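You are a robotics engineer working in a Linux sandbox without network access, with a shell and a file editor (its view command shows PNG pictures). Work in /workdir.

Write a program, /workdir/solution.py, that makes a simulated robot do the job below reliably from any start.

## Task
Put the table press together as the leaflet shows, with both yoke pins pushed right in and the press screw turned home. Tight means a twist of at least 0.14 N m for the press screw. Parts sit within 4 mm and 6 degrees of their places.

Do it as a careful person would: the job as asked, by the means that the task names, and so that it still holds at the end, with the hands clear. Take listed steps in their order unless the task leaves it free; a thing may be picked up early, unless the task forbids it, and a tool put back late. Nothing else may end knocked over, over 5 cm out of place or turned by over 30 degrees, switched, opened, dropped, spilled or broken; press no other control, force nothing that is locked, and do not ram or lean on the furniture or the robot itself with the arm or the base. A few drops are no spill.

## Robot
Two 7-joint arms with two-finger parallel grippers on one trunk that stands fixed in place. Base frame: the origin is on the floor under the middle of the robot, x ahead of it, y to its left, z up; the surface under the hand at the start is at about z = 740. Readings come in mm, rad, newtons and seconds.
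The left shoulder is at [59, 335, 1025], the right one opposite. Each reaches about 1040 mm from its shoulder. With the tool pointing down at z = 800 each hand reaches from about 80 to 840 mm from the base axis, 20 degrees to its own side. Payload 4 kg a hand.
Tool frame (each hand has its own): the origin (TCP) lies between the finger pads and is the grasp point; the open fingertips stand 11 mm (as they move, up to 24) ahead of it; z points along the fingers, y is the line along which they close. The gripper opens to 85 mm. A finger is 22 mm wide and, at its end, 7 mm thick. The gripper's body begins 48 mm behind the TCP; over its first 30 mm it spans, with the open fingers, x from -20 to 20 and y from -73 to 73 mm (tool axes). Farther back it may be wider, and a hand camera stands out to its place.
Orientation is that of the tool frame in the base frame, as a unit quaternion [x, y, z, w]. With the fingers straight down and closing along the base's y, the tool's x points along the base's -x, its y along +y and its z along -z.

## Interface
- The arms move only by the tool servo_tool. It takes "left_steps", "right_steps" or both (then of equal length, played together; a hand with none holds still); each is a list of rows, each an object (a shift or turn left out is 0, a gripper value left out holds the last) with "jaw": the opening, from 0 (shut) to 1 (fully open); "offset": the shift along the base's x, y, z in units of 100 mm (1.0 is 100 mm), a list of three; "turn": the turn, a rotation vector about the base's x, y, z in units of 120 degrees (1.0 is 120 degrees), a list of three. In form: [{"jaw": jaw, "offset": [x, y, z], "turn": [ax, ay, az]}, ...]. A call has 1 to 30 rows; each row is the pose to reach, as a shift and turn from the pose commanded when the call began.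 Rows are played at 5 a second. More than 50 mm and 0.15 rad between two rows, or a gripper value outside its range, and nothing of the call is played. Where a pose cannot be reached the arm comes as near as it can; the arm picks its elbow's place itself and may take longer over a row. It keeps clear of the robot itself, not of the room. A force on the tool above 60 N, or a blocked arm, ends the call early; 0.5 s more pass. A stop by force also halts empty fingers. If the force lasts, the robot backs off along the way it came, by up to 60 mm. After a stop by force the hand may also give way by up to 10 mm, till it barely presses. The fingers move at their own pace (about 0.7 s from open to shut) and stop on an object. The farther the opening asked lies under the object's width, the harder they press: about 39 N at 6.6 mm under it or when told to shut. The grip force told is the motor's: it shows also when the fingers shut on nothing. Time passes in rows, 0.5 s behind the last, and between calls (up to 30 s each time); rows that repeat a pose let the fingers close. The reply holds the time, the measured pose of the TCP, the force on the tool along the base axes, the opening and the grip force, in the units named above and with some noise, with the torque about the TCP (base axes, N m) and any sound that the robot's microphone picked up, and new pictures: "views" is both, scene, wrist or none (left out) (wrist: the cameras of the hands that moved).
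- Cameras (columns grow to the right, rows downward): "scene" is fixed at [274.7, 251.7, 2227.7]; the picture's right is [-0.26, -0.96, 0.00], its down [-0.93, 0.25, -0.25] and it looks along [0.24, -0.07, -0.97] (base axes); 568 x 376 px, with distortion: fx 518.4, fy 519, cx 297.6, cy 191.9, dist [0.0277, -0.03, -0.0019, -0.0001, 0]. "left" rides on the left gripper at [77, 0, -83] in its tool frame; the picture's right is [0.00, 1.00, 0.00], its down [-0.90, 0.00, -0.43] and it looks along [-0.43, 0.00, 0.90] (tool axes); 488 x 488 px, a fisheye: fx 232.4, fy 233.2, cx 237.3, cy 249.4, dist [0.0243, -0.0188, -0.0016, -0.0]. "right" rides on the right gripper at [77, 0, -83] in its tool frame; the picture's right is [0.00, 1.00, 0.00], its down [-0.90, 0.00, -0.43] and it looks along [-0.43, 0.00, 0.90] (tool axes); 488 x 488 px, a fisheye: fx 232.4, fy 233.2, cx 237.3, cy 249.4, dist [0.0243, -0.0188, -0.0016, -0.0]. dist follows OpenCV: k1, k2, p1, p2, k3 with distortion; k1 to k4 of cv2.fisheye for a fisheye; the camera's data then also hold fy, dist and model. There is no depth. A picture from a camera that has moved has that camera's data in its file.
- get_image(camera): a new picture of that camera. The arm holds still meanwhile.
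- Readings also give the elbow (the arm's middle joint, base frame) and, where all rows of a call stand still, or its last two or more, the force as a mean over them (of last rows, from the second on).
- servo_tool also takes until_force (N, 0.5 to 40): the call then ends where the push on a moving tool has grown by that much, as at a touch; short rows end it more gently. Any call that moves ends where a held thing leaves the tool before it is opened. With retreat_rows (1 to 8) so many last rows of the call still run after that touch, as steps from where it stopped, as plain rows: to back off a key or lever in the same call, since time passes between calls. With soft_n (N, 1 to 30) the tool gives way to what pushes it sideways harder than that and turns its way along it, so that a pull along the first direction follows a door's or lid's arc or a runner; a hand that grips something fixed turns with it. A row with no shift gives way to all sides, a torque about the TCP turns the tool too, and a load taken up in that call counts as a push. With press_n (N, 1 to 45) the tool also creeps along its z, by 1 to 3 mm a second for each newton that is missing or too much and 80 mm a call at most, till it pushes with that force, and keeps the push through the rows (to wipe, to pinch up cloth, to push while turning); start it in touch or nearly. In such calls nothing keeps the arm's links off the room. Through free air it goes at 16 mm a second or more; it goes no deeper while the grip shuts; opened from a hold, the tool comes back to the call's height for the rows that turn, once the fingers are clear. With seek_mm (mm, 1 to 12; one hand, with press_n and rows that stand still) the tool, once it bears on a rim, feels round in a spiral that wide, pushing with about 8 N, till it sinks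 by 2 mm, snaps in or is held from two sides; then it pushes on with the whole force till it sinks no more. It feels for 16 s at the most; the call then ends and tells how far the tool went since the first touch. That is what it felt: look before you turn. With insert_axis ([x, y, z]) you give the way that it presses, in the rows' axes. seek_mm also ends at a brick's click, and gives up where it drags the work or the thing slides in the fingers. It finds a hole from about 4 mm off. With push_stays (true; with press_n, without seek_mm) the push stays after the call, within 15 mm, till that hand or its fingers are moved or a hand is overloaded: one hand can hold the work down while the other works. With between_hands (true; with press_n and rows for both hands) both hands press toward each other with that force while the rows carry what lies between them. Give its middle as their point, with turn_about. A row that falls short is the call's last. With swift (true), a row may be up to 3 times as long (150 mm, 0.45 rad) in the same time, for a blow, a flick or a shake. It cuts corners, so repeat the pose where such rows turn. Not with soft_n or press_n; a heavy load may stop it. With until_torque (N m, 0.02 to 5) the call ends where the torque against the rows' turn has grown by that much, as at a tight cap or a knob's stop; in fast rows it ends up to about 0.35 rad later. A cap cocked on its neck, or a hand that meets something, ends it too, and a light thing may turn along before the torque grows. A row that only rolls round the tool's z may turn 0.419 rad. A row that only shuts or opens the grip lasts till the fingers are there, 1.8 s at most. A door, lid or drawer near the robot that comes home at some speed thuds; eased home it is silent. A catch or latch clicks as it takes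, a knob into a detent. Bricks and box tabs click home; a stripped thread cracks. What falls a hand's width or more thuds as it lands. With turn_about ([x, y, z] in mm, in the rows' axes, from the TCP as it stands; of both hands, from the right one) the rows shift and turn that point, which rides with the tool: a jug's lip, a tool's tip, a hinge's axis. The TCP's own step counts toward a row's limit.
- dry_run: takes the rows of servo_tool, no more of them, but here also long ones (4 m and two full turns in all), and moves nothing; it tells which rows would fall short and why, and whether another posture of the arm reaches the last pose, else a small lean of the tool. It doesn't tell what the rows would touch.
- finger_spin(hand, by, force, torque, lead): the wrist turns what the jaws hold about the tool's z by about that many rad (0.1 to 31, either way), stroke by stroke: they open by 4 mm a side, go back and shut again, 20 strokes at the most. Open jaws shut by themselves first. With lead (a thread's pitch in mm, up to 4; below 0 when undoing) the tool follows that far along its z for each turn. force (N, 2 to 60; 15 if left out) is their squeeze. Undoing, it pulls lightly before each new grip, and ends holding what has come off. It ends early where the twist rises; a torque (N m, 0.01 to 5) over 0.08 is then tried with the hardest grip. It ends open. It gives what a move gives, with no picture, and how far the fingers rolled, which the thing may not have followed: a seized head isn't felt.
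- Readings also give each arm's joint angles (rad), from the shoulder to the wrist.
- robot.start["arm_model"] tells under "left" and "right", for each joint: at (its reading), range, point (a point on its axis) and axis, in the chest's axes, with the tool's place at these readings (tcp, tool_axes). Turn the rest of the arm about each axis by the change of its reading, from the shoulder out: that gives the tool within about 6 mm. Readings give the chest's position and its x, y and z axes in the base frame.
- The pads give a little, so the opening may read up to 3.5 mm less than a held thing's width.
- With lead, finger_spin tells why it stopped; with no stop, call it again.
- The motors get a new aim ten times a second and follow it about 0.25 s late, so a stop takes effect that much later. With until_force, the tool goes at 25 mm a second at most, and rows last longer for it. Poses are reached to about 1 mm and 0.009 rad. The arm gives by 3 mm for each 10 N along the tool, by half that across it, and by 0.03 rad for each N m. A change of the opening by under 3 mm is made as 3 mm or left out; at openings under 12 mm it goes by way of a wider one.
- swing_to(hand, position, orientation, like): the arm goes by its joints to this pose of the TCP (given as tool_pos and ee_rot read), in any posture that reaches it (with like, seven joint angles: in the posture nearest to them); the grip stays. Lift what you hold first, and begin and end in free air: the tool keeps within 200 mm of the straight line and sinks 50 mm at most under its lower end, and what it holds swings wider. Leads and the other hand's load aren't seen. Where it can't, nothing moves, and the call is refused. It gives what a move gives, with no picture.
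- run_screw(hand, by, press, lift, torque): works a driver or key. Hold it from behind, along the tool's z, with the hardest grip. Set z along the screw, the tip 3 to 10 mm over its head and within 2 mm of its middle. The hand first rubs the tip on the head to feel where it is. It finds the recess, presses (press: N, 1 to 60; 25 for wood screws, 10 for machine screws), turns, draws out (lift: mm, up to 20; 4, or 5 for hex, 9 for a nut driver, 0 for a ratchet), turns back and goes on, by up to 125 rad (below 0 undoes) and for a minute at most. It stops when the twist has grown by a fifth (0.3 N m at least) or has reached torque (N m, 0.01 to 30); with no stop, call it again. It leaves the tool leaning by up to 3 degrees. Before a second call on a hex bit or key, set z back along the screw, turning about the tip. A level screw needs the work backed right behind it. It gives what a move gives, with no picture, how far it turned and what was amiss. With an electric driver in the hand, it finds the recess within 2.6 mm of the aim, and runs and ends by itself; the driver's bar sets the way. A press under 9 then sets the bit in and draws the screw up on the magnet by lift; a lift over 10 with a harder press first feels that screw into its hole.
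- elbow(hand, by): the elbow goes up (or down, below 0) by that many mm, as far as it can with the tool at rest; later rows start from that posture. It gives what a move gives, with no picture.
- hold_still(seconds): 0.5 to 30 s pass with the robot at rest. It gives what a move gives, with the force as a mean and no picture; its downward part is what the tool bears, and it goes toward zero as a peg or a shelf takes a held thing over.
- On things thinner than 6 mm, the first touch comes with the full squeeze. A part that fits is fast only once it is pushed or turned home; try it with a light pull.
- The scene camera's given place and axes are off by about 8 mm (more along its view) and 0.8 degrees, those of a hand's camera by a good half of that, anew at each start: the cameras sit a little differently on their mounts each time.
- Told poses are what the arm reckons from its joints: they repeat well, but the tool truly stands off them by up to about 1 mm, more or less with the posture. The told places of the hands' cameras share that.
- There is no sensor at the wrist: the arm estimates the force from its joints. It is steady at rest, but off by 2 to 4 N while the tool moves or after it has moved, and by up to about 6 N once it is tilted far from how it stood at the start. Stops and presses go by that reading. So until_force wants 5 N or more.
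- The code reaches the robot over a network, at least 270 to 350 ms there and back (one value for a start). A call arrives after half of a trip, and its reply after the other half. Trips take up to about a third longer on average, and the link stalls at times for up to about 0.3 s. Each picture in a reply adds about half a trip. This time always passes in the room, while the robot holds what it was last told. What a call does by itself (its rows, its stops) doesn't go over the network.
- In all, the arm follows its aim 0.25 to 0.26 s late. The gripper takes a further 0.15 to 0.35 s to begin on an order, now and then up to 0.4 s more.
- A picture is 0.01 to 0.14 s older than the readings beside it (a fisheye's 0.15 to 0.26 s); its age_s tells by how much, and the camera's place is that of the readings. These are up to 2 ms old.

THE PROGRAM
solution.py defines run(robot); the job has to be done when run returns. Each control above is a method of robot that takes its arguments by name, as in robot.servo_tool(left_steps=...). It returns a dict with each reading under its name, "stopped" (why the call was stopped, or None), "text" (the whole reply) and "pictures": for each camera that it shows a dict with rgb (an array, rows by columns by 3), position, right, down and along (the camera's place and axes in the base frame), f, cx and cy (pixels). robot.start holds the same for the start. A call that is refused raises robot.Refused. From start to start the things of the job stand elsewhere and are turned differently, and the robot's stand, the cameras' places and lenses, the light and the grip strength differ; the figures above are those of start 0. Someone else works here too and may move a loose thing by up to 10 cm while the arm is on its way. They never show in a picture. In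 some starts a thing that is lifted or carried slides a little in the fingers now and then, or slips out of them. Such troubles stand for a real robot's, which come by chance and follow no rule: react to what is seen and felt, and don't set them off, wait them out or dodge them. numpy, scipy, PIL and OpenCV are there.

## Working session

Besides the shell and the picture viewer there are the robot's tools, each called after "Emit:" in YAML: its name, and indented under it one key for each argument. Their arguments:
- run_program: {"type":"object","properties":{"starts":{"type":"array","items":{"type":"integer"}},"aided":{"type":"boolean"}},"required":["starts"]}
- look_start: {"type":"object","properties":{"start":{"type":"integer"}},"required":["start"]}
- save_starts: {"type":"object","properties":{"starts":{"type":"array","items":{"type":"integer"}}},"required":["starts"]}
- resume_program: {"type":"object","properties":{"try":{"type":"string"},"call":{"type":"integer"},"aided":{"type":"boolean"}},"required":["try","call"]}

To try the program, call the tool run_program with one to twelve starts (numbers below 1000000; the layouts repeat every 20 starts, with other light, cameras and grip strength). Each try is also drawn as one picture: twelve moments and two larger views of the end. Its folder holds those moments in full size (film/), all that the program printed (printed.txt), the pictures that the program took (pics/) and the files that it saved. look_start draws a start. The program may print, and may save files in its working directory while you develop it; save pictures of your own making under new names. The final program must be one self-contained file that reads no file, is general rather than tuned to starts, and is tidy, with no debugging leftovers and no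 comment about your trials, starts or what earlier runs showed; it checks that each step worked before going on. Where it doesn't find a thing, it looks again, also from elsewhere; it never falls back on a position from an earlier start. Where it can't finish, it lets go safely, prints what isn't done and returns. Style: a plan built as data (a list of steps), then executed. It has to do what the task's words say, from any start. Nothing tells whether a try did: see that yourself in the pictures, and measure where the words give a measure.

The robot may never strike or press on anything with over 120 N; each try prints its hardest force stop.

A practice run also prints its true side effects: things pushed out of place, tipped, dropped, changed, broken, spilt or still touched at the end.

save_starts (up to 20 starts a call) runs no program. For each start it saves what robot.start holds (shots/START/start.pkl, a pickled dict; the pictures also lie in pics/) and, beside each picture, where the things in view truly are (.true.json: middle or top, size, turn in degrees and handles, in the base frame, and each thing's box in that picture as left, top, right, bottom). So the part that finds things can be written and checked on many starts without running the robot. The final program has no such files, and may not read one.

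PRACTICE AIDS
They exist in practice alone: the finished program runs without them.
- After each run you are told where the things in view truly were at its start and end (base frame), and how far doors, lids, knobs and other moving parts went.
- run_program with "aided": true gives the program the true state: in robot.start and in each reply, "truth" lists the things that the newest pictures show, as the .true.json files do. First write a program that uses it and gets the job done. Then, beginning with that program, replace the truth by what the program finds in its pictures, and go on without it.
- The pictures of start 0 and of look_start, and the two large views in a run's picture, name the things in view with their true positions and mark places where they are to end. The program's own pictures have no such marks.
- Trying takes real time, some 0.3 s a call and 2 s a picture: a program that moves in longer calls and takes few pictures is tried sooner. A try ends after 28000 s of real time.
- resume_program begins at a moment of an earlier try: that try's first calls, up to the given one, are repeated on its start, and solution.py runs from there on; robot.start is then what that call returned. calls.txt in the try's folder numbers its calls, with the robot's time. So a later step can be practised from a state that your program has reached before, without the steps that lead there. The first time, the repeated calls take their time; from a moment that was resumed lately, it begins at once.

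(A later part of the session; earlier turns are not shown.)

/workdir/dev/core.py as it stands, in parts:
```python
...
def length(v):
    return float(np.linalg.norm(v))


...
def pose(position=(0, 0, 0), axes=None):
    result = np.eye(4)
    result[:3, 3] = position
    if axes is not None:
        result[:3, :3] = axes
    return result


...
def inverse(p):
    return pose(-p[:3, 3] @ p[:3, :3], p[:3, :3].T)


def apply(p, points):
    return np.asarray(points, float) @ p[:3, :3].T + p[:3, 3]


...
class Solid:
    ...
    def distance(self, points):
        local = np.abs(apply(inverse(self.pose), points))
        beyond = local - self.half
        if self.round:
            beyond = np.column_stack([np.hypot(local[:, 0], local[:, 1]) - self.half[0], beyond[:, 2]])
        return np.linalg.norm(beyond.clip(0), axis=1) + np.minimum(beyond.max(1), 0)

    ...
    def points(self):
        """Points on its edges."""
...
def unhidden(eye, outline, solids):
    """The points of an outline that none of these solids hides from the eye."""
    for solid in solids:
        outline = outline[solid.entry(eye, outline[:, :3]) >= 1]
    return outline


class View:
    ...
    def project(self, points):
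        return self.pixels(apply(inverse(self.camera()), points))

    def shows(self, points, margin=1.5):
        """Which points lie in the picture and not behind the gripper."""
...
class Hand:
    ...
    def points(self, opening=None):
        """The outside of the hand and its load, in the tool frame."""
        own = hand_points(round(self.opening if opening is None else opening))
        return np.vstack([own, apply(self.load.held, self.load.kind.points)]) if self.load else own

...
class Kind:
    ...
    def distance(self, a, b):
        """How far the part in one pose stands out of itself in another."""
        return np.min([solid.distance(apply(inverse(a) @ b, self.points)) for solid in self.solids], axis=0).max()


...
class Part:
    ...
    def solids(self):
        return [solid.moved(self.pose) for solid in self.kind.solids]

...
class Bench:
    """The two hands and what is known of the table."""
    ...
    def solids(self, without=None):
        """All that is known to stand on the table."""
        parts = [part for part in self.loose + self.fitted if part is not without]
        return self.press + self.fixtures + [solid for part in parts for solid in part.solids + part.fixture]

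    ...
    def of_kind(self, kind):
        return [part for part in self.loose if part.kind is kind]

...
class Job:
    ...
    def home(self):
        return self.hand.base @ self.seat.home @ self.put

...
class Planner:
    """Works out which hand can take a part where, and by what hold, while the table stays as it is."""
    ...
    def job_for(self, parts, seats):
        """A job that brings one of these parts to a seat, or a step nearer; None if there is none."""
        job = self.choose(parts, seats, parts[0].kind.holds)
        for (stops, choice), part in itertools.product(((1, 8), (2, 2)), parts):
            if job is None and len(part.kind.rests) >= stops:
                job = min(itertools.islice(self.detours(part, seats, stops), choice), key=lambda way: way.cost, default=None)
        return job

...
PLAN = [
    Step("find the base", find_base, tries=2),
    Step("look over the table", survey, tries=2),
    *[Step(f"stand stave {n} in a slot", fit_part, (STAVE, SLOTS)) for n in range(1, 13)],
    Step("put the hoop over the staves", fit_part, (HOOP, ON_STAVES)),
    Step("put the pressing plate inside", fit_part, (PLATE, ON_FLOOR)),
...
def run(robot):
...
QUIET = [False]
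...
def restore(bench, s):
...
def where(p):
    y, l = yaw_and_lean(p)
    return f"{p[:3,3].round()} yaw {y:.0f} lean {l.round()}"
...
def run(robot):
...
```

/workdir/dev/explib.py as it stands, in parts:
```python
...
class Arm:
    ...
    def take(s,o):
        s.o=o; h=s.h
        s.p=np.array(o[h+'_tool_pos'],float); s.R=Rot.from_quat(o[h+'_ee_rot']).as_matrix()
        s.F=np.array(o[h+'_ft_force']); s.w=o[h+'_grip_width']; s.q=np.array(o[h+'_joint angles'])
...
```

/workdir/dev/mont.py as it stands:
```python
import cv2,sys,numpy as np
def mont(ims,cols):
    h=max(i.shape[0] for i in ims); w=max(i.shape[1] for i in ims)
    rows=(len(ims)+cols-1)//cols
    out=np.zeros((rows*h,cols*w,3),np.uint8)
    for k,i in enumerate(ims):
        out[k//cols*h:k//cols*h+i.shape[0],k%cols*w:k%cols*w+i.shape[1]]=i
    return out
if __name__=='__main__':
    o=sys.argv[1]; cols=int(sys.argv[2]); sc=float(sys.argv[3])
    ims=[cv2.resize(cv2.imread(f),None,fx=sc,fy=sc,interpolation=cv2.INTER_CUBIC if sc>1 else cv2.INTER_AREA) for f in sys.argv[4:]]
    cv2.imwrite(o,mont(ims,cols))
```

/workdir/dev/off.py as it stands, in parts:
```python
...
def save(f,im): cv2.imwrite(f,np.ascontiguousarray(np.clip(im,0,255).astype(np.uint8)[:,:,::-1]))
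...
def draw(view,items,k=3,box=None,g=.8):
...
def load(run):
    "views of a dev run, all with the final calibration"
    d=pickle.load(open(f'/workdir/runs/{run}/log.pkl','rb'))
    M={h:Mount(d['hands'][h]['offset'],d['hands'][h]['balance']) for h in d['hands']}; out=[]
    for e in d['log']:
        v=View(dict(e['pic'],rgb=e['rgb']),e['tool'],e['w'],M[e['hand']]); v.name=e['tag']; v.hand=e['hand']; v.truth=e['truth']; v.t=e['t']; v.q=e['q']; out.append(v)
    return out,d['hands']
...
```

Emit:
run_program:
  starts: [76,77,78,79,80,81,82,83,86,90,91,93]

```text
start 76: the program ran to its end; ended at 1215 s after 463 calls; force stops 0; side effects: none; picture: runs/023_start76/film.png
truly, at the start (base frame, mm): oak stave middle [372.0, 328.0, 796.0], turned -95.0 degrees; oak stave middle [414.0, 325.0, 796.0], turned -95.0 degrees; oak stave middle [455.0, 321.0, 796.0], turned -95.0 degrees; oak stave middle [497.0, 318.0, 796.0], turned -95.0 degrees; oak stave middle [539.0, 314.0, 796.0], turned -95.0 degrees; oak stave middle [581.0, 311.0, 796.0], turned -95.0 degrees; oak stave middle [451.0, -95.0, 796.0], turned -70.0 degrees; oak stave middle [490.0, -80.0, 796.0], turned -70.0 degrees; oak stave middle [529.0, -66.0, 796.0], turned -70.0 degrees; oak stave middle [569.0, -51.0, 796.0], turned -70.0 degrees; oak stave middle [608.0, -37.0, 796.0], turned -70.0 degrees; oak stave middle [648.0, -23.0, 796.0], turned -70.0 degrees; yoke pin middle [444.0, -177.0, 758.0], turned -107.0 degrees; yoke pin middle [431.0, -219.0, 758.0], turned -107.0 degrees; top hoop middle [453.0, 580.0, 749.0], turned 9.0 degrees; pressing plate middle [626.0, 450.0, 787.0], turned -104.0 degrees
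truly, at the end (base frame, mm): oak stave middle [458.0, 175.0, 835.0], turned -150.0 degrees; oak stave middle [434.0, 152.0, 835.0], turned -120.0 degrees; oak stave middle [545.0, 88.0, 835.0], turned 60.0 degrees; oak stave middle [490.0, 184.0, 835.0], turned 0.0 degrees; oak stave middle [522.0, 65.0, 835.0], turned 30.0 degrees; oak stave middle [458.0, 65.0, 835.0], turned 151.0 degrees; oak stave middle [490.0, 56.0, 835.0], turned -180.0 degrees; oak stave middle [435.0, 88.0, 835.0], turned -60.0 degrees; oak stave middle [554.0, 120.0, 835.0], turned 90.0 degrees; yoke pin middle [431.0, -126.0, 748.0], turned -146.0 degrees; yoke pin middle [473.0, 4.0, 786.0], turned -87.0 degrees; top hoop middle [490.0, 119.0, 879.0], turned 69.0 degrees; pressing plate middle [490.0, 120.0, 854.0], turned 165.0 degrees; press yoke middle [490.0, 120.0, 858.0], turned 90.0 degrees; press screw middle [731.0, -253.0, 753.0], turned 78.0 degrees; yoke stand middle [519.0, -328.0, 755.0], turned -5.0 degrees
stand stave 9 in a slot: the stave slipped out of the right hand
push pin 1 right in: the pin slipped out of the right hand
push pin 2 right in: no hand can bring the pin to its place
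push pin 2 right in: no hand can bring the pin to its place
push pin 2 right in: no hand can bring the pin to its place
push pin 2 right in: no hand can bring the pin to its place
push pin 2 right in: no hand can bring the pin to its place
push pin 2 right in: no hand can bring the pin to its place
push pin 2 right in: no hand can bring the pin to its place
GAVE UP push pin 2 right in
put the press screw into the nut: no hand can bring the press screw to its place
put the press screw into the nut: no hand can bring the press screw to its place
put the press screw into the nut: no hand can bring the press screw to its place
put the press screw into the nut: no hand can bring the press screw to its place
put the press screw into the nut: no hand can bring the press screw to its place
put the press screw into the nut: no hand can bring the press screw to its place
put the press screw into the nut: no hand can bring the press screw to its place
GAVE UP put the press screw into the nut
not done: put the press screw into the nut; turn the press screw home

start 77: the program ran to its end; ended at 1616 s after 575 calls; force stops 0; side effects: none; picture: runs/023_start77/film.png
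truly, at the start (base frame, mm): oak stave middle [342.0, 271.0, 796.0], turned -95.0 degrees; oak stave middle [383.0, 267.0, 796.0], turned -95.0 degrees; oak stave middle [425.0, 264.0, 796.0], turned -95.0 degrees; oak stave middle [467.0, 261.0, 796.0], turned -95.0 degrees; oak stave middle [509.0, 257.0, 796.0], turned -95.0 degrees; oak stave middle [551.0, 254.0, 796.0], turned -95.0 degrees; oak stave middle [323.0, -141.0, 796.0], turned -90.0 degrees; oak stave middle [365.0, -141.0, 796.0], turned -90.0 degrees; oak stave middle [407.0, -141.0, 796.0], turned -90.0 degrees; oak stave middle [449.0, -140.0, 796.0], turned -90.0 degrees; oak stave middle [491.0, -140.0, 796.0], turned -90.0 degrees; oak stave middle [533.0, -140.0, 796.0], turned -90.0 degrees; yoke pin middle [421.0, -224.0, 758.0], turned -100.0 degrees; yoke pin middle [414.0, -268.0, 758.0], turned -100.0 degrees; top hoop middle [399.0, 478.0, 749.0], turned -179.0 degrees; pressing plate middle [578.0, 477.0, 787.0], turned -2.0 degrees
truly, at the end (base frame, mm): oak stave middle [495.0, 38.0, 835.0], turned 59.0 degrees; oak stave middle [440.0, 6.0, 835.0], turned 0.0 degrees; oak stave middle [495.0, 102.0, 835.0], turned 120.0 degrees; oak stave middle [472.0, 15.0, 835.0], turned 30.0 degrees; oak stave middle [385.0, 102.0, 835.0], turned -120.0 degrees; oak stave middle [504.0, 70.0, 835.0], turned 90.0 degrees; yoke pin middle [634.0, 18.0, 748.0], turned -1.0 degrees; yoke pin middle [423.0, -45.0, 786.0], turned -91.0 degrees; top hoop middle [441.0, 70.0, 879.0], turned 148.0 degrees; pressing plate middle [441.0, 72.0, 854.0], turned -93.0 degrees; press yoke middle [440.0, 70.0, 858.0], turned 90.0 degrees; press screw middle [548.0, -193.0, 779.0], turned -85.0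 degrees; yoke stand middle [531.0, -400.0, 755.0], turned 9.0 degrees
stand stave 11 in a slot: the stave slipped out of the right hand
push pin 1 right in: the pin slipped out of the right hand
push pin 1 right in: the pin slipped out of the right hand
push pin 2 right in: no hand can bring the pin to its place
push pin 2 right in: no hand can bring the pin to its place
push pin 2 right in: no hand can bring the pin to its place
push pin 2 right in: no hand can bring the pin to its place
push pin 2 right in: no hand can bring the pin to its place
push pin 2 right in: no hand can bring the pin to its place
push pin 2 right in: no hand can bring the pin to its place
GAVE UP push pin 2 right in
put the press screw into the nut: the press screw is not where it was
put the press screw into the nut: the fingers missed the press screw: they stood 25.0 mm apart
put the press screw into the nut: the press screw slipped out of the left hand
put the press screw into the nut: no hand can bring the press screw to its place
put the press screw into the nut: no hand can bring the press screw to its place
put the press screw into the nut: no hand can bring the press screw to its place
put the press screw into the nut: no hand can bring the press screw to its place
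GAVE UP put the press screw into the nut
not done: put the press screw into the nut; turn the press screw home

start 78: the program ran to its end; ended at 1894 s after 751 calls; force stops 0; side effects: none; picture: runs/023_start78/film.png
truly, at the start (base frame, mm): oak stave middle [345.0, 395.0, 796.0], turned -99.0 degrees; oak stave middle [386.0, 389.0, 796.0], turned -99.0 degrees; oak stave middle [428.0, 382.0, 796.0], turned -99.0 degrees; oak stave middle [469.0, 375.0, 796.0], turned -99.0 degrees; oak stave middle [511.0, 369.0, 796.0], turned -99.0 degrees; oak stave middle [552.0, 362.0, 796.0], turned -99.0 degrees; oak stave middle [329.0, -66.0, 796.0], turned -91.0 degrees; oak stave middle [371.0, -67.0, 796.0], turned -91.0 degrees; oak stave middle [413.0, -68.0, 796.0], turned -91.0 degrees; oak stave middle [455.0, -69.0, 796.0], turned -91.0 degrees; oak stave middle [497.0, -70.0, 796.0], turned -91.0 degrees; oak stave middle [539.0, -71.0, 796.0], turned -91.0 degrees; yoke pin middle [415.0, -203.0, 758.0], turned -113.0 degrees; yoke pin middle [398.0, -244.0, 758.0], turned -113.0 degrees; top hoop middle [463.0, 568.0, 749.0], turned -25.0 degrees; pressing plate middle [577.0, 159.0, 787.0], turned 79.0 degrees
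truly, at the end (base frame, mm): oak stave middle [376.0, 120.0, 835.0], turned -90.0 degrees; oak stave middle [408.0, 175.0, 835.0], turned -150.0 degrees; oak stave middle [496.0, 88.0, 835.0], turned -120.0 degrees; oak stave middle [384.0, 152.0, 835.0], turned -120.0 degrees; oak stave middle [440.0, 184.0, 835.0], turned 0.0 degrees; oak stave middle [440.0, 56.0, 835.0], turned 179.0 degrees; oak stave middle [408.0, 65.0, 835.0], turned -30.0 degrees; oak stave middle [385.0, 88.0, 835.0], turned 120.0 degrees; oak stave middle [504.0, 120.0, 835.0], turned -90.0 degrees; yoke pin middle [423.0, 235.0, 786.0], turned 91.0 degrees; yoke pin middle [423.0, 4.0, 786.0], turned -89.0 degrees; top hoop middle [440.0, 120.0, 879.0], turned -13.0 degrees; pressing plate middle [439.0, 120.0, 854.0], turned -112.0 degrees; press yoke middle [440.0, 120.0, 859.0], turned 90.0 degrees; press screw middle [440.0, 120.0, 942.0], turned -166.0 degrees; slotted block middle [447.0, 379.0, 752.0], turned -99.0 degrees
stand stave 1 in a slot: the stave slipped out of the left hand
stand stave 2 in a slot: the stave slipped out of the left hand
stand stave 2 in a slot: the stave slipped out of the left hand
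put the hoop over the staves: the hoop slipped out of the left hand
put the pressing plate inside: the pressing plate slipped out of the left hand
push pin 2 right in: the pin slipped out of the left hand
the press is assembled

start 79: the program ran to its end; ended at 3317 s after 1149 calls; force stops 0; side effects: press hoop on the floor; picture: runs/023_start79/film.png
truly, at the start (base frame, mm): oak stave middle [426.0, 375.0, 796.0], turned -100.0 degrees; oak stave middle [468.0, 368.0, 796.0], turned -100.0 degrees; oak stave middle [509.0, 361.0, 796.0], turned -100.0 degrees; oak stave middle [550.0, 354.0, 796.0], turned -100.0 degrees; oak stave middle [592.0, 347.0, 796.0], turned -100.0 degrees; oak stave middle [633.0, 340.0, 796.0], turned -100.0 degrees; oak stave middle [369.0, -14.0, 796.0], turned -94.0 degrees; oak stave middle [411.0, -16.0, 796.0], turned -94.0 degrees; oak stave middle [453.0, -19.0, 796.0], turned -94.0 degrees; oak stave middle [494.0, -22.0, 796.0], turned -94.0 degrees; oak stave middle [536.0, -25.0, 796.0], turned -94.0 degrees; oak stave middle [578.0, -28.0, 796.0], turned -94.0 degrees; yoke pin middle [442.0, -121.0, 758.0], turned -99.0 degrees; yoke pin middle [435.0, -164.0, 758.0], turned -99.0 degrees; top hoop middle [409.0, 520.0, 749.0], turned 179.0 degrees; pressing plate middle [565.0, 485.0, 787.0], turned -173.0 degrees
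truly, at the end (base frame, mm): oak stave middle [546.0, 202.0, 835.0], turned -60.0 degrees; oak stave middle [458.0, 226.0, 835.0], turned 30.0 degrees; oak stave middle [522.0, 226.0, 835.0], turned -30.0 degrees; oak stave middle [554.0, 170.0, 835.0], turned 90.0 degrees; oak stave middle [545.0, 138.0, 835.0], turned 60.0 degrees; oak stave middle [490.0, 234.0, 835.0], turned 0.0 degrees; oak stave middle [434.0, 202.0, 835.0], turned -120.0 degrees; oak stave middle [522.0, 115.0, 835.0], turned -150.0 degrees; oak stave middle [458.0, 114.0, 835.0], turned 150.0 degrees; oak stave middle [490.0, 106.0, 835.0], turned 180.0 degrees; oak stave middle [434.0, 138.0, 835.0], turned 120.0 degrees; oak stave middle [426.0, 170.0, 835.0], turned 90.0 degrees; yoke pin middle [473.0, 54.0, 786.0], turned -89.0 degrees; yoke pin middle [473.0, 285.0, 786.0], turned -87.0 degrees; top hoop middle [334.0, 313.0, 9.0], turned -63.0 degrees; pressing plate middle [491.0, 169.0, 854.0], turned 96.0 degrees
stand stave 7 in a slot: the stave slipped out of the right hand
put the hoop over the staves: the hoop slipped out of the left hand
put the hoop over the staves: no hoop is to be seen
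put the hoop over the staves: no hoop is to be seen
put the hoop over the staves: no hoop is to be seen
put the hoop over the staves: no hoop is to be seen
put the hoop over the staves: no hoop is to be seen
put the hoop over the staves: no hoop is to be seen
GAVE UP put the hoop over the staves
push pin 2 right in: the pin slipped out of the left hand
put the press screw into the nut: the press screw slipped out of the right hand
the press is assembled

start 80: the program ran to its end; ended at 4007 s after 1352 calls; force stops 0; side effects: none; picture: runs/023_start80/film.png
truly, at the start (base frame, mm): oak stave middle [552.0, 328.0, 796.0], turned -82.0 degrees; oak stave middle [594.0, 333.0, 796.0], turned -82.0 degrees; oak stave middle [635.0, 339.0, 796.0], turned -82.0 degrees; oak stave middle [677.0, 345.0, 796.0], turned -82.0 degrees; oak stave middle [718.0, 351.0, 796.0], turned -82.0 degrees; oak stave middle [760.0, 357.0, 796.0], turned -82.0 degrees; oak stave middle [462.0, -99.0, 796.0], turned -94.0 degrees; oak stave middle [504.0, -102.0, 796.0], turned -94.0 degrees; oak stave middle [546.0, -105.0, 796.0], turned -94.0 degrees; oak stave middle [587.0, -108.0, 796.0], turned -94.0 degrees; oak stave middle [629.0, -110.0, 796.0], turned -94.0 degrees; oak stave middle [671.0, -113.0, 796.0], turned -94.0 degrees; yoke pin middle [556.0, -182.0, 758.0], turned -95.0 degrees; yoke pin middle [551.0, -226.0, 758.0], turned -95.0 degrees; top hoop middle [532.0, 543.0, 749.0], turned 179.0 degrees; pressing plate middle [740.0, 600.0, 787.0], turned 110.0 degrees
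truly, at the end (base frame, mm): oak stave middle [622.0, 65.0, 835.0], turned -150.0 degrees; oak stave middle [535.0, 152.0, 835.0], turned -120.0 degrees; oak stave middle [622.0, 175.0, 835.0], turned -30.0 degrees; oak stave middle [646.0, 88.0, 835.0], turned 60.0 degrees; oak stave middle [590.0, 184.0, 835.0], turned -180.0 degrees; oak stave middle [558.0, 64.0, 835.0], turned 150.0 degrees; oak stave middle [590.0, 55.0, 835.0], turned -180.0 degrees; oak stave middle [558.0, 175.0, 835.0], turned -150.0 degrees; oak stave middle [654.0, 120.0, 835.0], turned -90.0 degrees; oak stave middle [526.0, 120.0, 835.0], turned -90.0 degrees; oak stave middle [535.0, 88.0, 835.0], turned -60.0 degrees; yoke pin middle [573.0, 5.0, 786.0], turned 56.0 degrees; yoke pin middle [573.0, 236.0, 786.0], turned -92.0 degrees; top hoop middle [592.0, 119.0, 879.0], turned -119.0 degrees; pressing plate middle [588.0, 123.0, 853.0], turned -106.0 degrees; press yoke middle [590.0, 120.0, 858.0], turned 90.0 degrees
stand stave 5 in a slot: the stave slipped out of the left hand
put the hoop over the staves: the hoop is not where it was
put the hoop over the staves: the hoop slipped out of the left hand
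put the hoop over the staves: no hoop is to be seen
push pin 1 right in: the pin slipped out of the left hand
put the press screw into the nut: the press screw slipped out of the right hand
put the press screw into the nut: the fingers missed the press screw: they stood 0.0 mm apart
put the press screw into the nut: the fingers missed the press screw: they stood 0.0 mm apart
put the press screw into the nut: the press screw is not where it was
put the press screw into the nut: the press screw is not where it was
put the press screw into the nut: the fingers missed the press screw: they stood 0.0 mm apart
put the press screw into the nut: the press screw is not where it was
GAVE UP put the press screw into the nut
not done: put the press screw into the nut; turn the press screw home

start 81: the program ran to its end; ended at 2035 s after 691 calls; force stops 0; side effects: none; picture: runs/023_start81/film.png
truly, at the start (base frame, mm): oak stave middle [463.0, 404.0, 796.0], turned -111.0 degrees; oak stave middle [503.0, 389.0, 796.0], turned -111.0 degrees; oak stave middle [542.0, 374.0, 796.0], turned -111.0 degrees; oak stave middle [581.0, 359.0, 796.0], turned -111.0 degrees; oak stave middle [620.0, 344.0, 796.0], turned -111.0 degrees; oak stave middle [659.0, 329.0, 796.0], turned -111.0 degrees; oak stave middle [464.0, -60.0, 796.0], turned -67.0 degrees; oak stave middle [502.0, -43.0, 796.0], turned -67.0 degrees; oak stave middle [541.0, -27.0, 796.0], turned -67.0 degrees; oak stave middle [580.0, -10.0, 796.0], turned -67.0 degrees; oak stave middle [618.0, 7.0, 796.0], turned -67.0 degrees; oak stave middle [657.0, 23.0, 796.0], turned -67.0 degrees; yoke pin middle [423.0, -137.0, 758.0], turned -89.0 degrees; yoke pin middle [424.0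, -181.0, 758.0], turned -89.0 degrees; top hoop middle [443.0, 612.0, 749.0], turned 31.0 degrees; pressing plate middle [643.0, 534.0, 787.0], turned -113.0 degrees
truly, at the end (base frame, mm): oak stave middle [522.0, 225.0, 835.0], turned -31.0 degrees; oak stave middle [554.0, 170.0, 835.0], turned -91.0 degrees; oak stave middle [458.0, 225.0, 835.0], turned -150.0 degrees; oak stave middle [458.0, 115.0, 835.0], turned -31.0 degrees; oak stave middle [490.0, 106.0, 835.0], turned 1.0 degrees; oak stave middle [522.0, 114.0, 835.0], turned 30.0 degrees; oak stave middle [546.0, 202.0, 835.0], turned -61.0 degrees; oak stave middle [545.0, 138.0, 835.0], turned 60.0 degrees; oak stave middle [490.0, 234.0, 835.0], turned 0.0 degrees; yoke pin middle [473.0, 54.0, 786.0], turned -90.0 degrees; yoke pin middle [435.0, 251.0, 751.0], turned -96.0 degrees; top hoop middle [490.0, 171.0, 879.0], turned 59.0 degrees; pressing plate middle [490.0, 168.0, 854.0], turned 9.0 degrees; press yoke middle [490.0, 170.0, 858.0], turned 90.0 degrees; press screw middle [538.0, -222.0, 753.0], turned 54.0 degrees; slotted block middle [562.0, 368.0, 752.0], turned -110.0 degrees
stand stave 6 in a slot: the stave slipped out of the left hand
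put the pressing plate inside: the pressing plate slipped out of the left hand
push pin 1 right in: the pin slipped out of the left hand
push pin 1 right in: the fingers missed the pin: they stood 0.0 mm apart
push pin 1 right in: the fingers missed the pin: they stood 0.0 mm apart
push pin 1 right in: the fingers missed the pin: they stood 0.0 mm apart
push pin 2 right in: the fingers missed the pin: they stood 0.0 mm apart
push pin 2 right in: the fingers missed the pin: they stood 0.0 mm apart
push pin 2 right in: the fingers missed the pin: they stood 60.4 mm apart
push pin 2 right in: the fingers missed the pin: they stood 0.0 mm apart
push pin 2 right in: the fingers missed the pin: they stood 0.0 mm apart
push pin 2 right in: no hand can bring the pin to its place
push pin 2 right in: no hand can bring the pin to its place
GAVE UP push pin 2 right in
put the press screw into the nut: the press screw slipped out of the right hand
put the press screw into the nut: the fingers missed the press screw: they stood 35.6 mm apart
put the press screw into the nut: no hand can bring the press screw to its place
put the press screw into the nut: no hand can bring the press screw to its place
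put the press screw into the nut: no hand can bring the press screw to its place
put the press screw into the nut: no hand can bring the press screw to its place
put the press screw into the nut: no hand can bring the press screw to its place
GAVE UP put the press screw into the nut
not done: put the press screw into the nut; turn the press screw home

start 82: the program ran to its end; ended at 1661 s after 662 calls; force stops 0; side effects: none; picture: runs/023_start82/film.png
truly, at the start (base frame, mm): oak stave middle [405.0, 286.0, 796.0], turned -104.0 degrees; oak stave middle [446.0, 276.0, 796.0], turned -104.0 degrees; oak stave middle [487.0, 266.0, 796.0], turned -104.0 degrees; oak stave middle [528.0, 256.0, 796.0], turned -104.0 degrees; oak stave middle [568.0, 246.0, 796.0], turned -104.0 degrees; oak stave middle [609.0, 237.0, 796.0], turned -104.0 degrees; oak stave middle [371.0, -157.0, 796.0], turned -82.0 degrees; oak stave middle [413.0, -152.0, 796.0], turned -82.0 degrees; oak stave middle [454.0, -146.0, 796.0], turned -82.0 degrees; oak stave middle [496.0, -140.0, 796.0], turned -82.0 degrees; oak stave middle [538.0, -134.0, 796.0], turned -82.0 degrees; oak stave middle [579.0, -129.0, 796.0], turned -82.0 degrees; yoke pin middle [401.0, -228.0, 758.0], turned -90.0 degrees; yoke pin middle [401.0, -272.0, 758.0], turned -90.0 degrees; top hoop middle [385.0, 472.0, 749.0], turned -102.0 degrees; pressing plate middle [612.0, 472.0, 787.0], turned 132.0 degrees
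truly, at the end (base frame, mm): oak stave middle [408.0, 15.0, 835.0], turned -30.0 degrees; oak stave middle [385.0, 102.0, 835.0], turned 59.0 degrees; oak stave middle [495.0, 102.0, 835.0], turned -60.0 degrees; oak stave middle [440.0, 6.0, 835.0], turned 0.0 degrees; oak stave middle [504.0, 70.0, 835.0], turned 90.0 degrees; oak stave middle [408.0, 125.0, 835.0], turned 30.0 degrees; oak stave middle [385.0, 38.0, 835.0], turned 121.0 degrees; oak stave middle [495.0, 38.0, 835.0], turned 61.0 degrees; oak stave middle [376.0, 70.0, 835.0], turned 90.0 degrees; oak stave middle [472.0, 15.0, 835.0], turned 30.0 degrees; yoke pin middle [423.0, -46.0, 786.0], turned 93.0 degrees; yoke pin middle [423.0, 186.0, 786.0], turned -91.0 degrees; top hoop middle [440.0, 70.0, 879.0], turned -132.0 degrees; pressing plate middle [442.0, 70.0, 854.0], turned 42.0 degrees; press yoke middle [440.0, 70.0, 858.0], turned 90.0 degrees; press screw middle [440.0, 70.0, 942.0], turned 104.0 degrees
stand stave 2 in a slot: the stave slipped out of the left hand
stand stave 4 in a slot: the stave slipped out of the left hand
push pin 2 right in: the pin slipped out of the left hand
the press is assembled

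start 83: the program ran to its end; ended at 1687 s after 651 calls; force stops 0; side effects: none; picture: runs/023_start83/film.png
truly, at the start (base frame, mm): oak stave middle [540.0, 389.0, 796.0], turned -99.0 degrees; oak stave middle [582.0, 382.0, 796.0], turned -99.0 degrees; oak stave middle [623.0, 376.0, 796.0], turned -99.0 degrees; oak stave middle [665.0, 369.0, 796.0], turned -99.0 degrees; oak stave middle [706.0, 362.0, 796.0], turned -99.0 degrees; oak stave middle [748.0, 356.0, 796.0], turned -99.0 degrees; oak stave middle [479.0, 0.0, 796.0], turned -101.0 degrees; oak stave middle [520.0, -8.0, 796.0], turned -101.0 degrees; oak stave middle [561.0, -16.0, 796.0], turned -101.0 degrees; oak stave middle [603.0, -24.0, 796.0], turned -101.0 degrees; oak stave middle [644.0, -32.0, 796.0], turned -101.0 degrees; oak stave middle [685.0, -40.0, 796.0], turned -101.0 degrees; yoke pin middle [540.0, -126.0, 758.0], turned -87.0 degrees; yoke pin middle [542.0, -170.0, 758.0], turned -87.0 degrees; top hoop middle [562.0, 551.0, 749.0], turned -60.0 degrees; pressing plate middle [762.0, 649.0, 787.0], turned 22.0 degrees
truly, at the end (base frame, mm): oak stave middle [558.0, 225.0, 835.0], turned -150.0 degrees; oak stave middle [590.0, 233.0, 835.0], turned 180.0 degrees; oak stave middle [654.0, 170.0, 835.0], turned 89.0 degrees; oak stave middle [590.0, 106.0, 835.0], turned 0.0 degrees; oak stave middle [526.0, 170.0, 835.0], turned -90.0 degrees; oak stave middle [535.0, 202.0, 835.0], turned -120.0 degrees; oak stave middle [646.0, 138.0, 835.0], turned -120.0 degrees; oak stave middle [622.0, 225.0, 835.0], turned -30.0 degrees; oak stave middle [534.0, 138.0, 835.0], turned -60.0 degrees; oak stave middle [558.0, 114.0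, 835.0], turned 150.0 degrees; yoke pin middle [573.0, 285.0, 786.0], turned -90.0 degrees; yoke pin middle [573.0, 54.0, 786.0], turned 89.0 degrees; top hoop middle [590.0, 170.0, 879.0], turned -61.0 degrees; pressing plate middle [590.0, 170.0, 854.0], turned -58.0 degrees; press yoke middle [590.0, 170.0, 858.0], turned 90.0 degrees; press screw middle [590.0, 170.0, 942.0], turned -168.0 degrees
stand stave 3 in a slot: the stave slipped out of the left hand
put the pressing plate inside: the pressing plate slipped out of the left hand
put the pressing plate inside: no hand can bring the pressing plate to its place
put the pressing plate inside: no hand can bring the pressing plate to its place
put the pressing plate inside: no hand can bring the pressing plate to its place
put the pressing plate inside: no hand can bring the pressing plate to its place
put the pressing plate inside: no hand can bring the pressing plate to its place
put the pressing plate inside: no hand can bring the pressing plate to its place
GAVE UP put the pressing plate inside
push pin 1 right in: the pin slipped out of the left hand
the press is assembled

start 86: the program ran to its end; ended at 1992 s after 745 calls; force stops 0; side effects: none; picture: runs/023_start86/film.png
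truly, at the start (base frame, mm): oak stave middle [413.0, 464.0, 796.0], turned -100.0 degrees; oak stave middle [455.0, 457.0, 796.0], turned -100.0 degrees; oak stave middle [496.0, 450.0, 796.0], turned -100.0 degrees; oak stave middle [538.0, 442.0, 796.0], turned -100.0 degrees; oak stave middle [579.0, 435.0, 796.0], turned -100.0 degrees; oak stave middle [620.0, 427.0, 796.0], turned -100.0 degrees; oak stave middle [423.0, 3.0, 796.0], turned -87.0 degrees; oak stave middle [465.0, 5.0, 796.0], turned -87.0 degrees; oak stave middle [507.0, 7.0, 796.0], turned -87.0 degrees; oak stave middle [549.0, 9.0, 796.0], turned -87.0 degrees; oak stave middle [591.0, 11.0, 796.0], turned -87.0 degrees; oak stave middle [633.0, 14.0, 796.0], turned -87.0 degrees; yoke pin middle [467.0, -92.0, 758.0], turned -110.0 degrees; yoke pin middle [451.0, -133.0, 758.0], turned -110.0 degrees; top hoop middle [440.0, 671.0, 749.0], turned 130.0 degrees; pressing plate middle [662.0, 258.0, 787.0], turned 76.0 degrees
truly, at the end (base frame, mm): oak stave middle [522.0, 276.0, 835.0], turned 150.0 degrees; oak stave middle [426.0, 220.0, 835.0], turned -90.0 degrees; oak stave middle [458.0, 276.0, 835.0], turned -150.0 degrees; oak stave middle [458.0, 165.0, 835.0], turned 150.0 degrees; oak stave middle [522.0, 165.0, 835.0], turned -150.0 degrees; oak stave middle [490.0, 156.0, 835.0], turned 0.0 degrees; oak stave middle [434.0, 252.0, 835.0], turned -120.0 degrees; oak stave middle [490.0, 284.0, 835.0], turned 0.0 degrees; yoke pin middle [473.0, 104.0, 786.0], turned 98.0 degrees; yoke pin middle [473.0, 336.0, 786.0], turned -90.0 degrees; top hoop middle [490.0, 220.0, 879.0], turned 69.0 degrees; pressing plate middle [489.0, 220.0, 854.0], turned 125.0 degrees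; press yoke middle [490.0, 220.0, 858.0], turned 90.0 degrees; press screw middle [490.0, 220.0, 942.0], turned -82.0 degrees; slotted block middle [517.0, 446.0, 752.0], turned -100.0 degrees
stand stave 3 in a slot: the stave slipped out of the left hand
stand stave 4 in a slot: the stave slipped out of the left hand
put the pressing plate inside: the pressing plate is not where it was
push pin 1 right in: the pin slipped out of the right hand
put the press screw into the nut: the press screw slipped out of the right hand
the press is assembled

start 90: the program ran to its end; ended at 4659 s after 1678 calls; force stops 0; side effects: none; picture: runs/023_start90/film.png
truly, at the start (base frame, mm): oak stave middle [439.0, 388.0, 796.0], turned -119.0 degrees; oak stave middle [476.0, 368.0, 796.0], turned -119.0 degrees; oak stave middle [513.0, 347.0, 796.0], turned -119.0 degrees; oak stave middle [549.0, 327.0, 796.0], turned -119.0 degrees; oak stave middle [586.0, 307.0, 796.0], turned -119.0 degrees; oak stave middle [623.0, 286.0, 796.0], turned -119.0 degrees; oak stave middle [409.0, -96.0, 796.0], turned -87.0 degrees; oak stave middle [451.0, -94.0, 796.0], turned -87.0 degrees; oak stave middle [493.0, -91.0, 796.0], turned -87.0 degrees; oak stave middle [535.0, -89.0, 796.0], turned -87.0 degrees; oak stave middle [577.0, -87.0, 796.0], turned -87.0 degrees; oak stave middle [619.0, -84.0, 796.0], turned -87.0 degrees; yoke pin middle [341.0, -170.0, 758.0], turned -81.0 degrees; yoke pin middle [347.0, -213.0, 758.0], turned -81.0 degrees; top hoop middle [418.0, 546.0, 749.0], turned 19.0 degrees; pressing plate middle [611.0, 540.0, 787.0], turned -171.0 degrees
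truly, at the end (base frame, mm): oak stave middle [275.0, 303.0, 745.0], turned -89.0 degrees; oak stave middle [385.0, 88.0, 835.0], turned -60.0 degrees; oak stave middle [504.0, 120.0, 835.0], turned -90.0 degrees; oak stave middle [440.0, 56.0, 835.0], turned 0.0 degrees; oak stave middle [376.0, 120.0, 835.0], turned -90.0 degrees; oak stave middle [384.0, 152.0, 835.0], turned -120.0 degrees; oak stave middle [495.0, 152.0, 835.0], turned 120.0 degrees; oak stave middle [408.0, 176.0, 835.0], turned 30.0 degrees; yoke pin middle [423.0, 236.0, 786.0], turned -91.0 degrees; yoke pin middle [423.0, 5.0, 786.0], turned -89.0 degrees; top hoop middle [440.0, 120.0, 879.0], turned 78.0 degrees; pressing plate middle [441.0, 119.0, 854.0], turned 166.0 degrees; press yoke middle [440.0, 120.0, 858.0], turned 90.0 degrees; press screw middle [440.0, 120.0, 942.0], turned -166.0 degrees; yoke stand middle [456.0, -333.0, 755.0], turned -3.0 degrees; slotted block middle [531.0, 337.0, 752.0], turned -119.0 degrees
stand stave 6 in a slot: the stave slipped out of the left hand
stand stave 6 in a slot: the fingers missed the stave: they stood 0.0 mm apart
stand stave 12 in a slot: no stave is to be seen
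stand stave 12 in a slot: no stave is to be seen
stand stave 12 in a slot: no stave is to be seen
stand stave 12 in a slot: no stave is to be seen
stand stave 12 in a slot: no stave is to be seen
stand stave 12 in a slot: no stave is to be seen
stand stave 12 in a slot: no stave is to be seen
GAVE UP stand stave 12 in a slot
put the pressing plate inside: the pressing plate slipped out of the left hand
push pin 1 right in: the pin slipped out of the left hand
push pin 1 right in: the pin does not go into its place
push pin 1 right in: the pin does not go into its place
the press is assembled

start 91: the program ran to its end; ended at 1741 s after 665 calls; force stops 0; side effects: none; picture: runs/023_start91/film.png
truly, at the start (base frame, mm): oak stave middle [392.0, 360.0, 796.0], turned -88.0 degrees; oak stave middle [434.0, 362.0, 796.0], turned -88.0 degrees; oak stave middle [476.0, 364.0, 796.0], turned -88.0 degrees; oak stave middle [518.0, 365.0, 796.0], turned -88.0 degrees; oak stave middle [560.0, 367.0, 796.0], turned -88.0 degrees; oak stave middle [602.0, 368.0, 796.0], turned -88.0 degrees; oak stave middle [375.0, -33.0, 796.0], turned -89.0 degrees; oak stave middle [417.0, -32.0, 796.0], turned -89.0 degrees; oak stave middle [459.0, -31.0, 796.0], turned -89.0 degrees; oak stave middle [501.0, -30.0, 796.0], turned -89.0 degrees; oak stave middle [543.0, -29.0, 796.0], turned -89.0 degrees; oak stave middle [585.0, -28.0, 796.0], turned -89.0 degrees; yoke pin middle [478.0, -119.0, 758.0], turned -103.0 degrees; yoke pin middle [468.0, -161.0, 758.0], turned -103.0 degrees; top hoop middle [435.0, 551.0, 749.0], turned -73.0 degrees; pressing plate middle [621.0, 537.0, 787.0], turned 158.0 degrees
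truly, at the end (base frame, mm): oak stave middle [545.0, 138.0, 835.0], turned 60.0 degrees; oak stave middle [545.0, 202.0, 835.0], turned -60.0 degrees; oak stave middle [554.0, 170.0, 835.0], turned 90.0 degrees; oak stave middle [458.0, 226.0, 835.0], turned -150.0 degrees; oak stave middle [458.0, 114.0, 835.0], turned 150.0 degrees; oak stave middle [435.0, 202.0, 835.0], turned -120.0 degrees; oak stave middle [490.0, 105.0, 835.0], turned 0.0 degrees; oak stave middle [522.0, 115.0, 835.0], turned 30.0 degrees; yoke pin middle [473.0, 286.0, 786.0], turned -90.0 degrees; yoke pin middle [473.0, 54.0, 786.0], turned -78.0 degrees; top hoop middle [490.0, 170.0, 879.0], turned -179.0 degrees; pressing plate middle [490.0, 166.0, 854.0], turned 164.0 degrees; press yoke middle [490.0, 170.0, 858.0], turned 90.0 degrees; press screw middle [490.0, 170.0, 942.0], turned -70.0 degrees; slotted block middle [496.0, 364.0, 752.0], turned -88.0 degrees
stand stave 9 in a slot: the stave slipped out of the right hand
put the hoop over the staves: the hoop slipped out of the left hand
put the pressing plate inside: the pressing plate slipped out of the left hand
put the pressing plate inside: no hand can bring the pressing plate to its place
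put the pressing plate inside: no hand can bring the pressing plate to its place
put the pressing plate inside: no hand can bring the pressing plate to its place
put the pressing plate inside: no hand can bring the pressing plate to its place
put the pressing plate inside: no hand can bring the pressing plate to its place
put the pressing plate inside: no hand can bring the pressing plate to its place
GAVE UP put the pressing plate inside
push pin 1 right in: the pin slipped out of the right hand
the press is assembled

start 93: the program ran to its end; ended at 1680 s after 658 calls; force stops 0; side effects: none; picture: runs/023_start93/film.png
truly, at the start (base frame, mm): oak stave middle [351.0, 382.0, 796.0], turned -94.0 degrees; oak stave middle [393.0, 379.0, 796.0], turned -94.0 degrees; oak stave middle [435.0, 376.0, 796.0], turned -94.0 degrees; oak stave middle [476.0, 372.0, 796.0], turned -94.0 degrees; oak stave middle [518.0, 369.0, 796.0], turned -94.0 degrees; oak stave middle [560.0, 366.0, 796.0], turned -94.0 degrees; oak stave middle [264.0, -16.0, 796.0], turned -90.0 degrees; oak stave middle [306.0, -16.0, 796.0], turned -90.0 degrees; oak stave middle [348.0, -17.0, 796.0], turned -90.0 degrees; oak stave middle [390.0, -17.0, 796.0], turned -90.0 degrees; oak stave middle [432.0, -17.0, 796.0], turned -90.0 degrees; oak stave middle [474.0, -18.0, 796.0], turned -90.0 degrees; yoke pin middle [337.0, -84.0, 758.0], turned -85.0 degrees; yoke pin middle [340.0, -128.0, 758.0], turned -85.0 degrees; top hoop middle [314.0, 600.0, 749.0], turned 1.0 degrees; pressing plate middle [476.0, 512.0, 787.0], turned 8.0 degrees
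truly, at the end (base frame, mm): oak stave middle [422.0, 225.0, 835.0], turned -30.0 degrees; oak stave middle [454.0, 170.0, 835.0], turned 90.0 degrees; oak stave middle [358.0, 225.0, 835.0], turned -150.0 degrees; oak stave middle [390.0, 234.0, 835.0], turned 1.0 degrees; oak stave middle [445.0, 138.0, 835.0], turned 60.0 degrees; oak stave middle [390.0, 106.0, 835.0], turned 0.0 degrees; oak stave middle [358.0, 115.0, 835.0], turned 150.0 degrees; oak stave middle [334.0, 138.0, 835.0], turned -60.0 degrees; oak stave middle [335.0, 202.0, 835.0], turned -120.0 degrees; oak stave middle [422.0, 115.0, 835.0], turned 30.0 degrees; oak stave middle [326.0, 170.0, 835.0], turned 91.0 degrees; oak stave middle [445.0, 202.0, 835.0], turned -60.0 degrees; yoke pin middle [373.0, 54.0, 786.0], turned -89.0 degrees; yoke pin middle [330.0, -54.0, 748.0], turned -87.0 degrees; top hoop middle [390.0, 169.0, 879.0], turned -67.0 degrees; pressing plate middle [390.0, 170.0, 854.0], turned 7.0 degrees
stand stave 8 in a slot: the stave slipped out of the right hand
put the hoop over the staves: the hoop slipped out of the left hand
push pin 1 right in: the pin slipped out of the left hand
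push pin 2 right in: no hand can bring the pin to its place
push pin 2 right in: no hand can bring the pin to its place
push pin 2 right in: no hand can bring the pin to its place
push pin 2 right in: no hand can bring the pin to its place
push pin 2 right in: no hand can bring the pin to its place
push pin 2 right in: no hand can bring the pin to its place
push pin 2 right in: no hand can bring the pin to its place
GAVE UP push pin 2 right in
put the press screw into the nut: the press screw slipped out of the right hand
the press is assembled
```

```bash
cd /workdir; cp -r src bak/src_023; python3 dev/sumr.py 023 100 0 | cut -c1-190; grep -h "  press " runs/023_*/trace.txt | awk '{print $2}' | sort -n | sed -n '1,2p;$p' | tr '\n' ' '
```

```text
== 023_start76 stave:1,6,1,2,1,1,1,1,0,1,1,1,1 hoop:1 plate:1 yoke:1 pin:0,1 swings 0 strokes 0 free 0 []
== 023_start77 stave:1,1,1,2,2,2,1,3,1,1,0,1,3 hoop:1 plate:1 yoke:1 pin:0,1 swings 1 strokes 0 free 0 []
== 023_start78 stave:0,1,0,0,1,1,1,1,1,1,8,1,1,1,1 hoop:0,1 plate:0,1 yoke:1 pin:2,0,2 screw:1 swings 0 strokes 24 free 0 [['0.75', '0.38']]
== 023_start79 stave:1,1,1,1,1,2,0,1,1,7,2,1,2 hoop:0 plate:1 yoke:1 pin:1,0,1 screw:2 swings 2 strokes 25 free 1 [['0.83', '-0.10']]
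== 023_start80 stave:1,1,2,16,0,1,1,1,1,1,1,1,6 hoop:0,0,1 plate:1 yoke:1 pin:0,1,40 screw:0,0,0,0,0,0,0 swings 0 strokes 0 free 0 []
== 023_start81 stave:1,1,1,1,1,0,1,1,1,1,1,1,5 hoop:1 plate:0,1 yoke:1 pin:0,1 screw:0,0 swings 0 strokes 0 free 0 []
== 023_start82 stave:1,0,1,1,0,3,1,1,1,2,2,2,1,1 hoop:1 plate:1 yoke:1 pin:2,0,1 screw:1 swings 0 strokes 24 free 0 [['0.39', '-0.05']]
== 023_start83 stave:1,1,0,1,1,1,2,1,1,1,1,2,7 hoop:1 plate:0 yoke:2 pin:0,1,1 screw:1 swings 0 strokes 24 free 0 [['0.93', '0.04']]
== 023_start86 stave:1,1,0,2,0,2,1,2,1,1,1,1,2,7 hoop:1 plate:0,1 yoke:2 pin:0,1,1 screw:0,1 swings 1 strokes 24 free 0 [['0.51', '0.07']]
== 023_start90 stave:1,1,2,1,1,0,0,1,1,1,1,1,1 hoop:1 plate:0,1 yoke:1 pin:0,45,45,8,1 screw:6 swings 6 strokes 23 free 2 [['0.51', '0.07']]
== 023_start91 stave:1,1,1,1,1,1,1,1,0,1,2,1,1 hoop:0,1 plate:0 yoke:1 pin:0,1,1 screw:1 swings 0 strokes 25 free 1 [['0.27', '-0.16']]
== 023_start93 stave:1,1,2,2,1,1,2,0,1,1,1,2,6 hoop:0,1 plate:1 yoke:1 pin:0,1 screw:0,1 swings 0 strokes 25 free 6 [['0.78', '0.17']]
-2.1 -1.9 2.2 
```

```bash
cd /workdir; cat > dev/t_state.py <<'E'
"t_state.py run:word[:nth] ... : the planner on a saved state (the last one of the step by default)"
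import sys; sys.path.insert(0,'/workdir/dev')
from off import *
class Rb: pass
def bench_at(run,word,nth=-1):
    d=pickle.load(open(f'/workdir/runs/{run}/log.pkl','rb')); n=int(run.split('start')[1])
    p=[p for p in d['points'] if word in p['step']][nth]
    rb=Rb(); rb.start=pickle.load(open(f'/workdir/shots/{n%20}/start.pkl','rb')); B=Bench(rb); restore(B,p['state'])
    kind,seats=[s.arguments for s in PLAN if s.name==p['step']][0]
    return B,kind,[s for s in seats if s not in B.filled]
def say(j,seats):
    return f"{'direct' if j.seat in seats else 'detour'} {j.hand.name[0]} c{j.cost:.0f} h{j.hold.cost:.0f} w{j.hold.width:.0f} {where(j.grip)} -> {where(j.home@j.hold.tool)}" if j else 'NONE'
if __name__=='__main__':
  QUIET[0]=True
  for a in sys.argv[1:]:
    a=a.split(':'); B,kind,seats=bench_at(a[0],a[1],*map(int,a[2:]))
    for part in B.of_kind(kind):
        P=Planner(B); t=time.time(); j=P.job_for([part],seats)
        n=[sum(P.take(part,h,o)[0]<np.inf for o in hs) for h in B.hands for hs in (kind.holds,kind.rough_holds)]
        print(a[0],kind.name,(part.middle-B.base[:3,3]*(1,1,0)).round(),'base',B.base[:2,3].round(),'axis',part.pose[:3,2],'takes',n,f'{time.time()-t:.0f}s',say(j,seats),flush=True)
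E
export OMP_NUM_THREADS=1; (python3 dev/t_state.py "023_start76:the nut" "023_start76:pin 2" "023_start77:pin 2" "023_start77:the nut" > /tmp/p1.txt & python3 dev/t_state.py "023_start81:pin 2" "023_start81:the nut" "023_start93:pin 2" "022_start64:pin 2" "022_start74:pin 2" > /tmp/p2.txt; wait; cat /tmp/p1.txt /tmp/p2.txt)
```

```text
023_start76 press screw [ 242. -372.  752.] base [489. 119.] axis [-0.22 -0.98 -0.01] takes [0, 0, 0, 8] 0s NONE
023_start76 pin [ -59. -246.  748.] base [489. 119.] axis [ 0.55 -0.83 -0.09] takes [0, 0, 0, 0] 1s NONE
023_start77 pin [-22. 157. 758.] base [439.  70.] axis [-1.    0.07  0.  ] takes [0, 0, 0, 0] 1s NONE
023_start77 press screw [ 108. -264.  780.] base [439.  70.] axis [ 0.   -0.01 -1.  ] takes [0, 0, 0, 0] 0s NONE
023_start81 pin [-53.  83. 758.] base [489. 169.] axis [0.99 0.17 0.  ] takes [0, 0, 0, 0] 1s NONE
023_start81 press screw [  48. -392.  753.] base [489. 169.] axis [-0.81  0.59 -0.  ] takes [0, 0, 0, 0] 0s NONE
023_start93 pin [ -60. -228.  751.] base [390. 171.] axis [ 0.99  0.11 -0.  ] takes [0, 0, 0, 0] 1s NONE
022_start64 pin [-68.  80. 746.] base [489. 221.] axis [0.6 0.8 0. ] takes [0, 0, 0, 0] 1s NONE
022_start74 pin [ -24. -188.  746.] base [590.  70.] axis [1.   0.07 0.  ] takes [0, 0, 0, 1] 12s detour r c242 h93 w72 [ 565. -114.  759.] yaw 94 lean [-1. 10.] -> [ 811. -189.  762.] yaw 45 lean [14. 14.]
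```

```bash
cd /workdir; cat > /tmp/a.py <<'E'
import sys; sys.path.insert(0,'/workdir/dev')
from t_state import *
QUIET[0]=True; ims=[]
for run,word in (("023_start76","the nut"),("023_start76","pin 2"),("023_start77","pin 2"),("023_start77","the nut"),("023_start81","pin 2"),("023_start81","the nut"),("023_start93","pin 2"),("022_start64","pin 2")):
    B,kind,seats=bench_at(run,word); part=B.of_kind(kind)[0]; vs,H=load(run)
    vs=[v for v in vs if v.name.split()[0] in('examine','around') and v.name.split()[-1]==kind.name.split()[-1]]
    sol=B.solids(part)
    v=max(vs[-12:],key=lambda v:len(unhidden(v.eye,part.points[v.shows(part.points)],sol))/len(part.points)-0.004*length(v.eye-part.middle))
    im=draw(v,[(part.pose,kind.outline)],k=2,box=190)
    uv=v.project(apply(part.pose,kind.outline(apply(inverse(part.pose),v.eye))[:,:3])); c=((uv.min(0)+uv.max(0))/2*2).astype(int)
    for s in sol:
        if s.distance(part.points).min()<25 and not s.round:
            top=apply(s.pose,np.array([(1,1,1),(1,-1,1),(-1,-1,1),(-1,1,1),(1,1,1)])*s.half); P=np.vstack([np.linspace(a,b,20) for a,b in zip(top,top[1:])])
            for q in v.project(P)*2-c+190: cv2.circle(im,tuple(int(x) for x in q),1,(0,128,255),-1)
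    cv2.putText(im,run[-2:],(5,20),0,.7,(255,255,0),2); ims.append(im)
save('v/a.png',mont(ims,4))
E
OMP_NUM_THREADS=1 python3 /tmp/a.py
```

```text
(no output)
```

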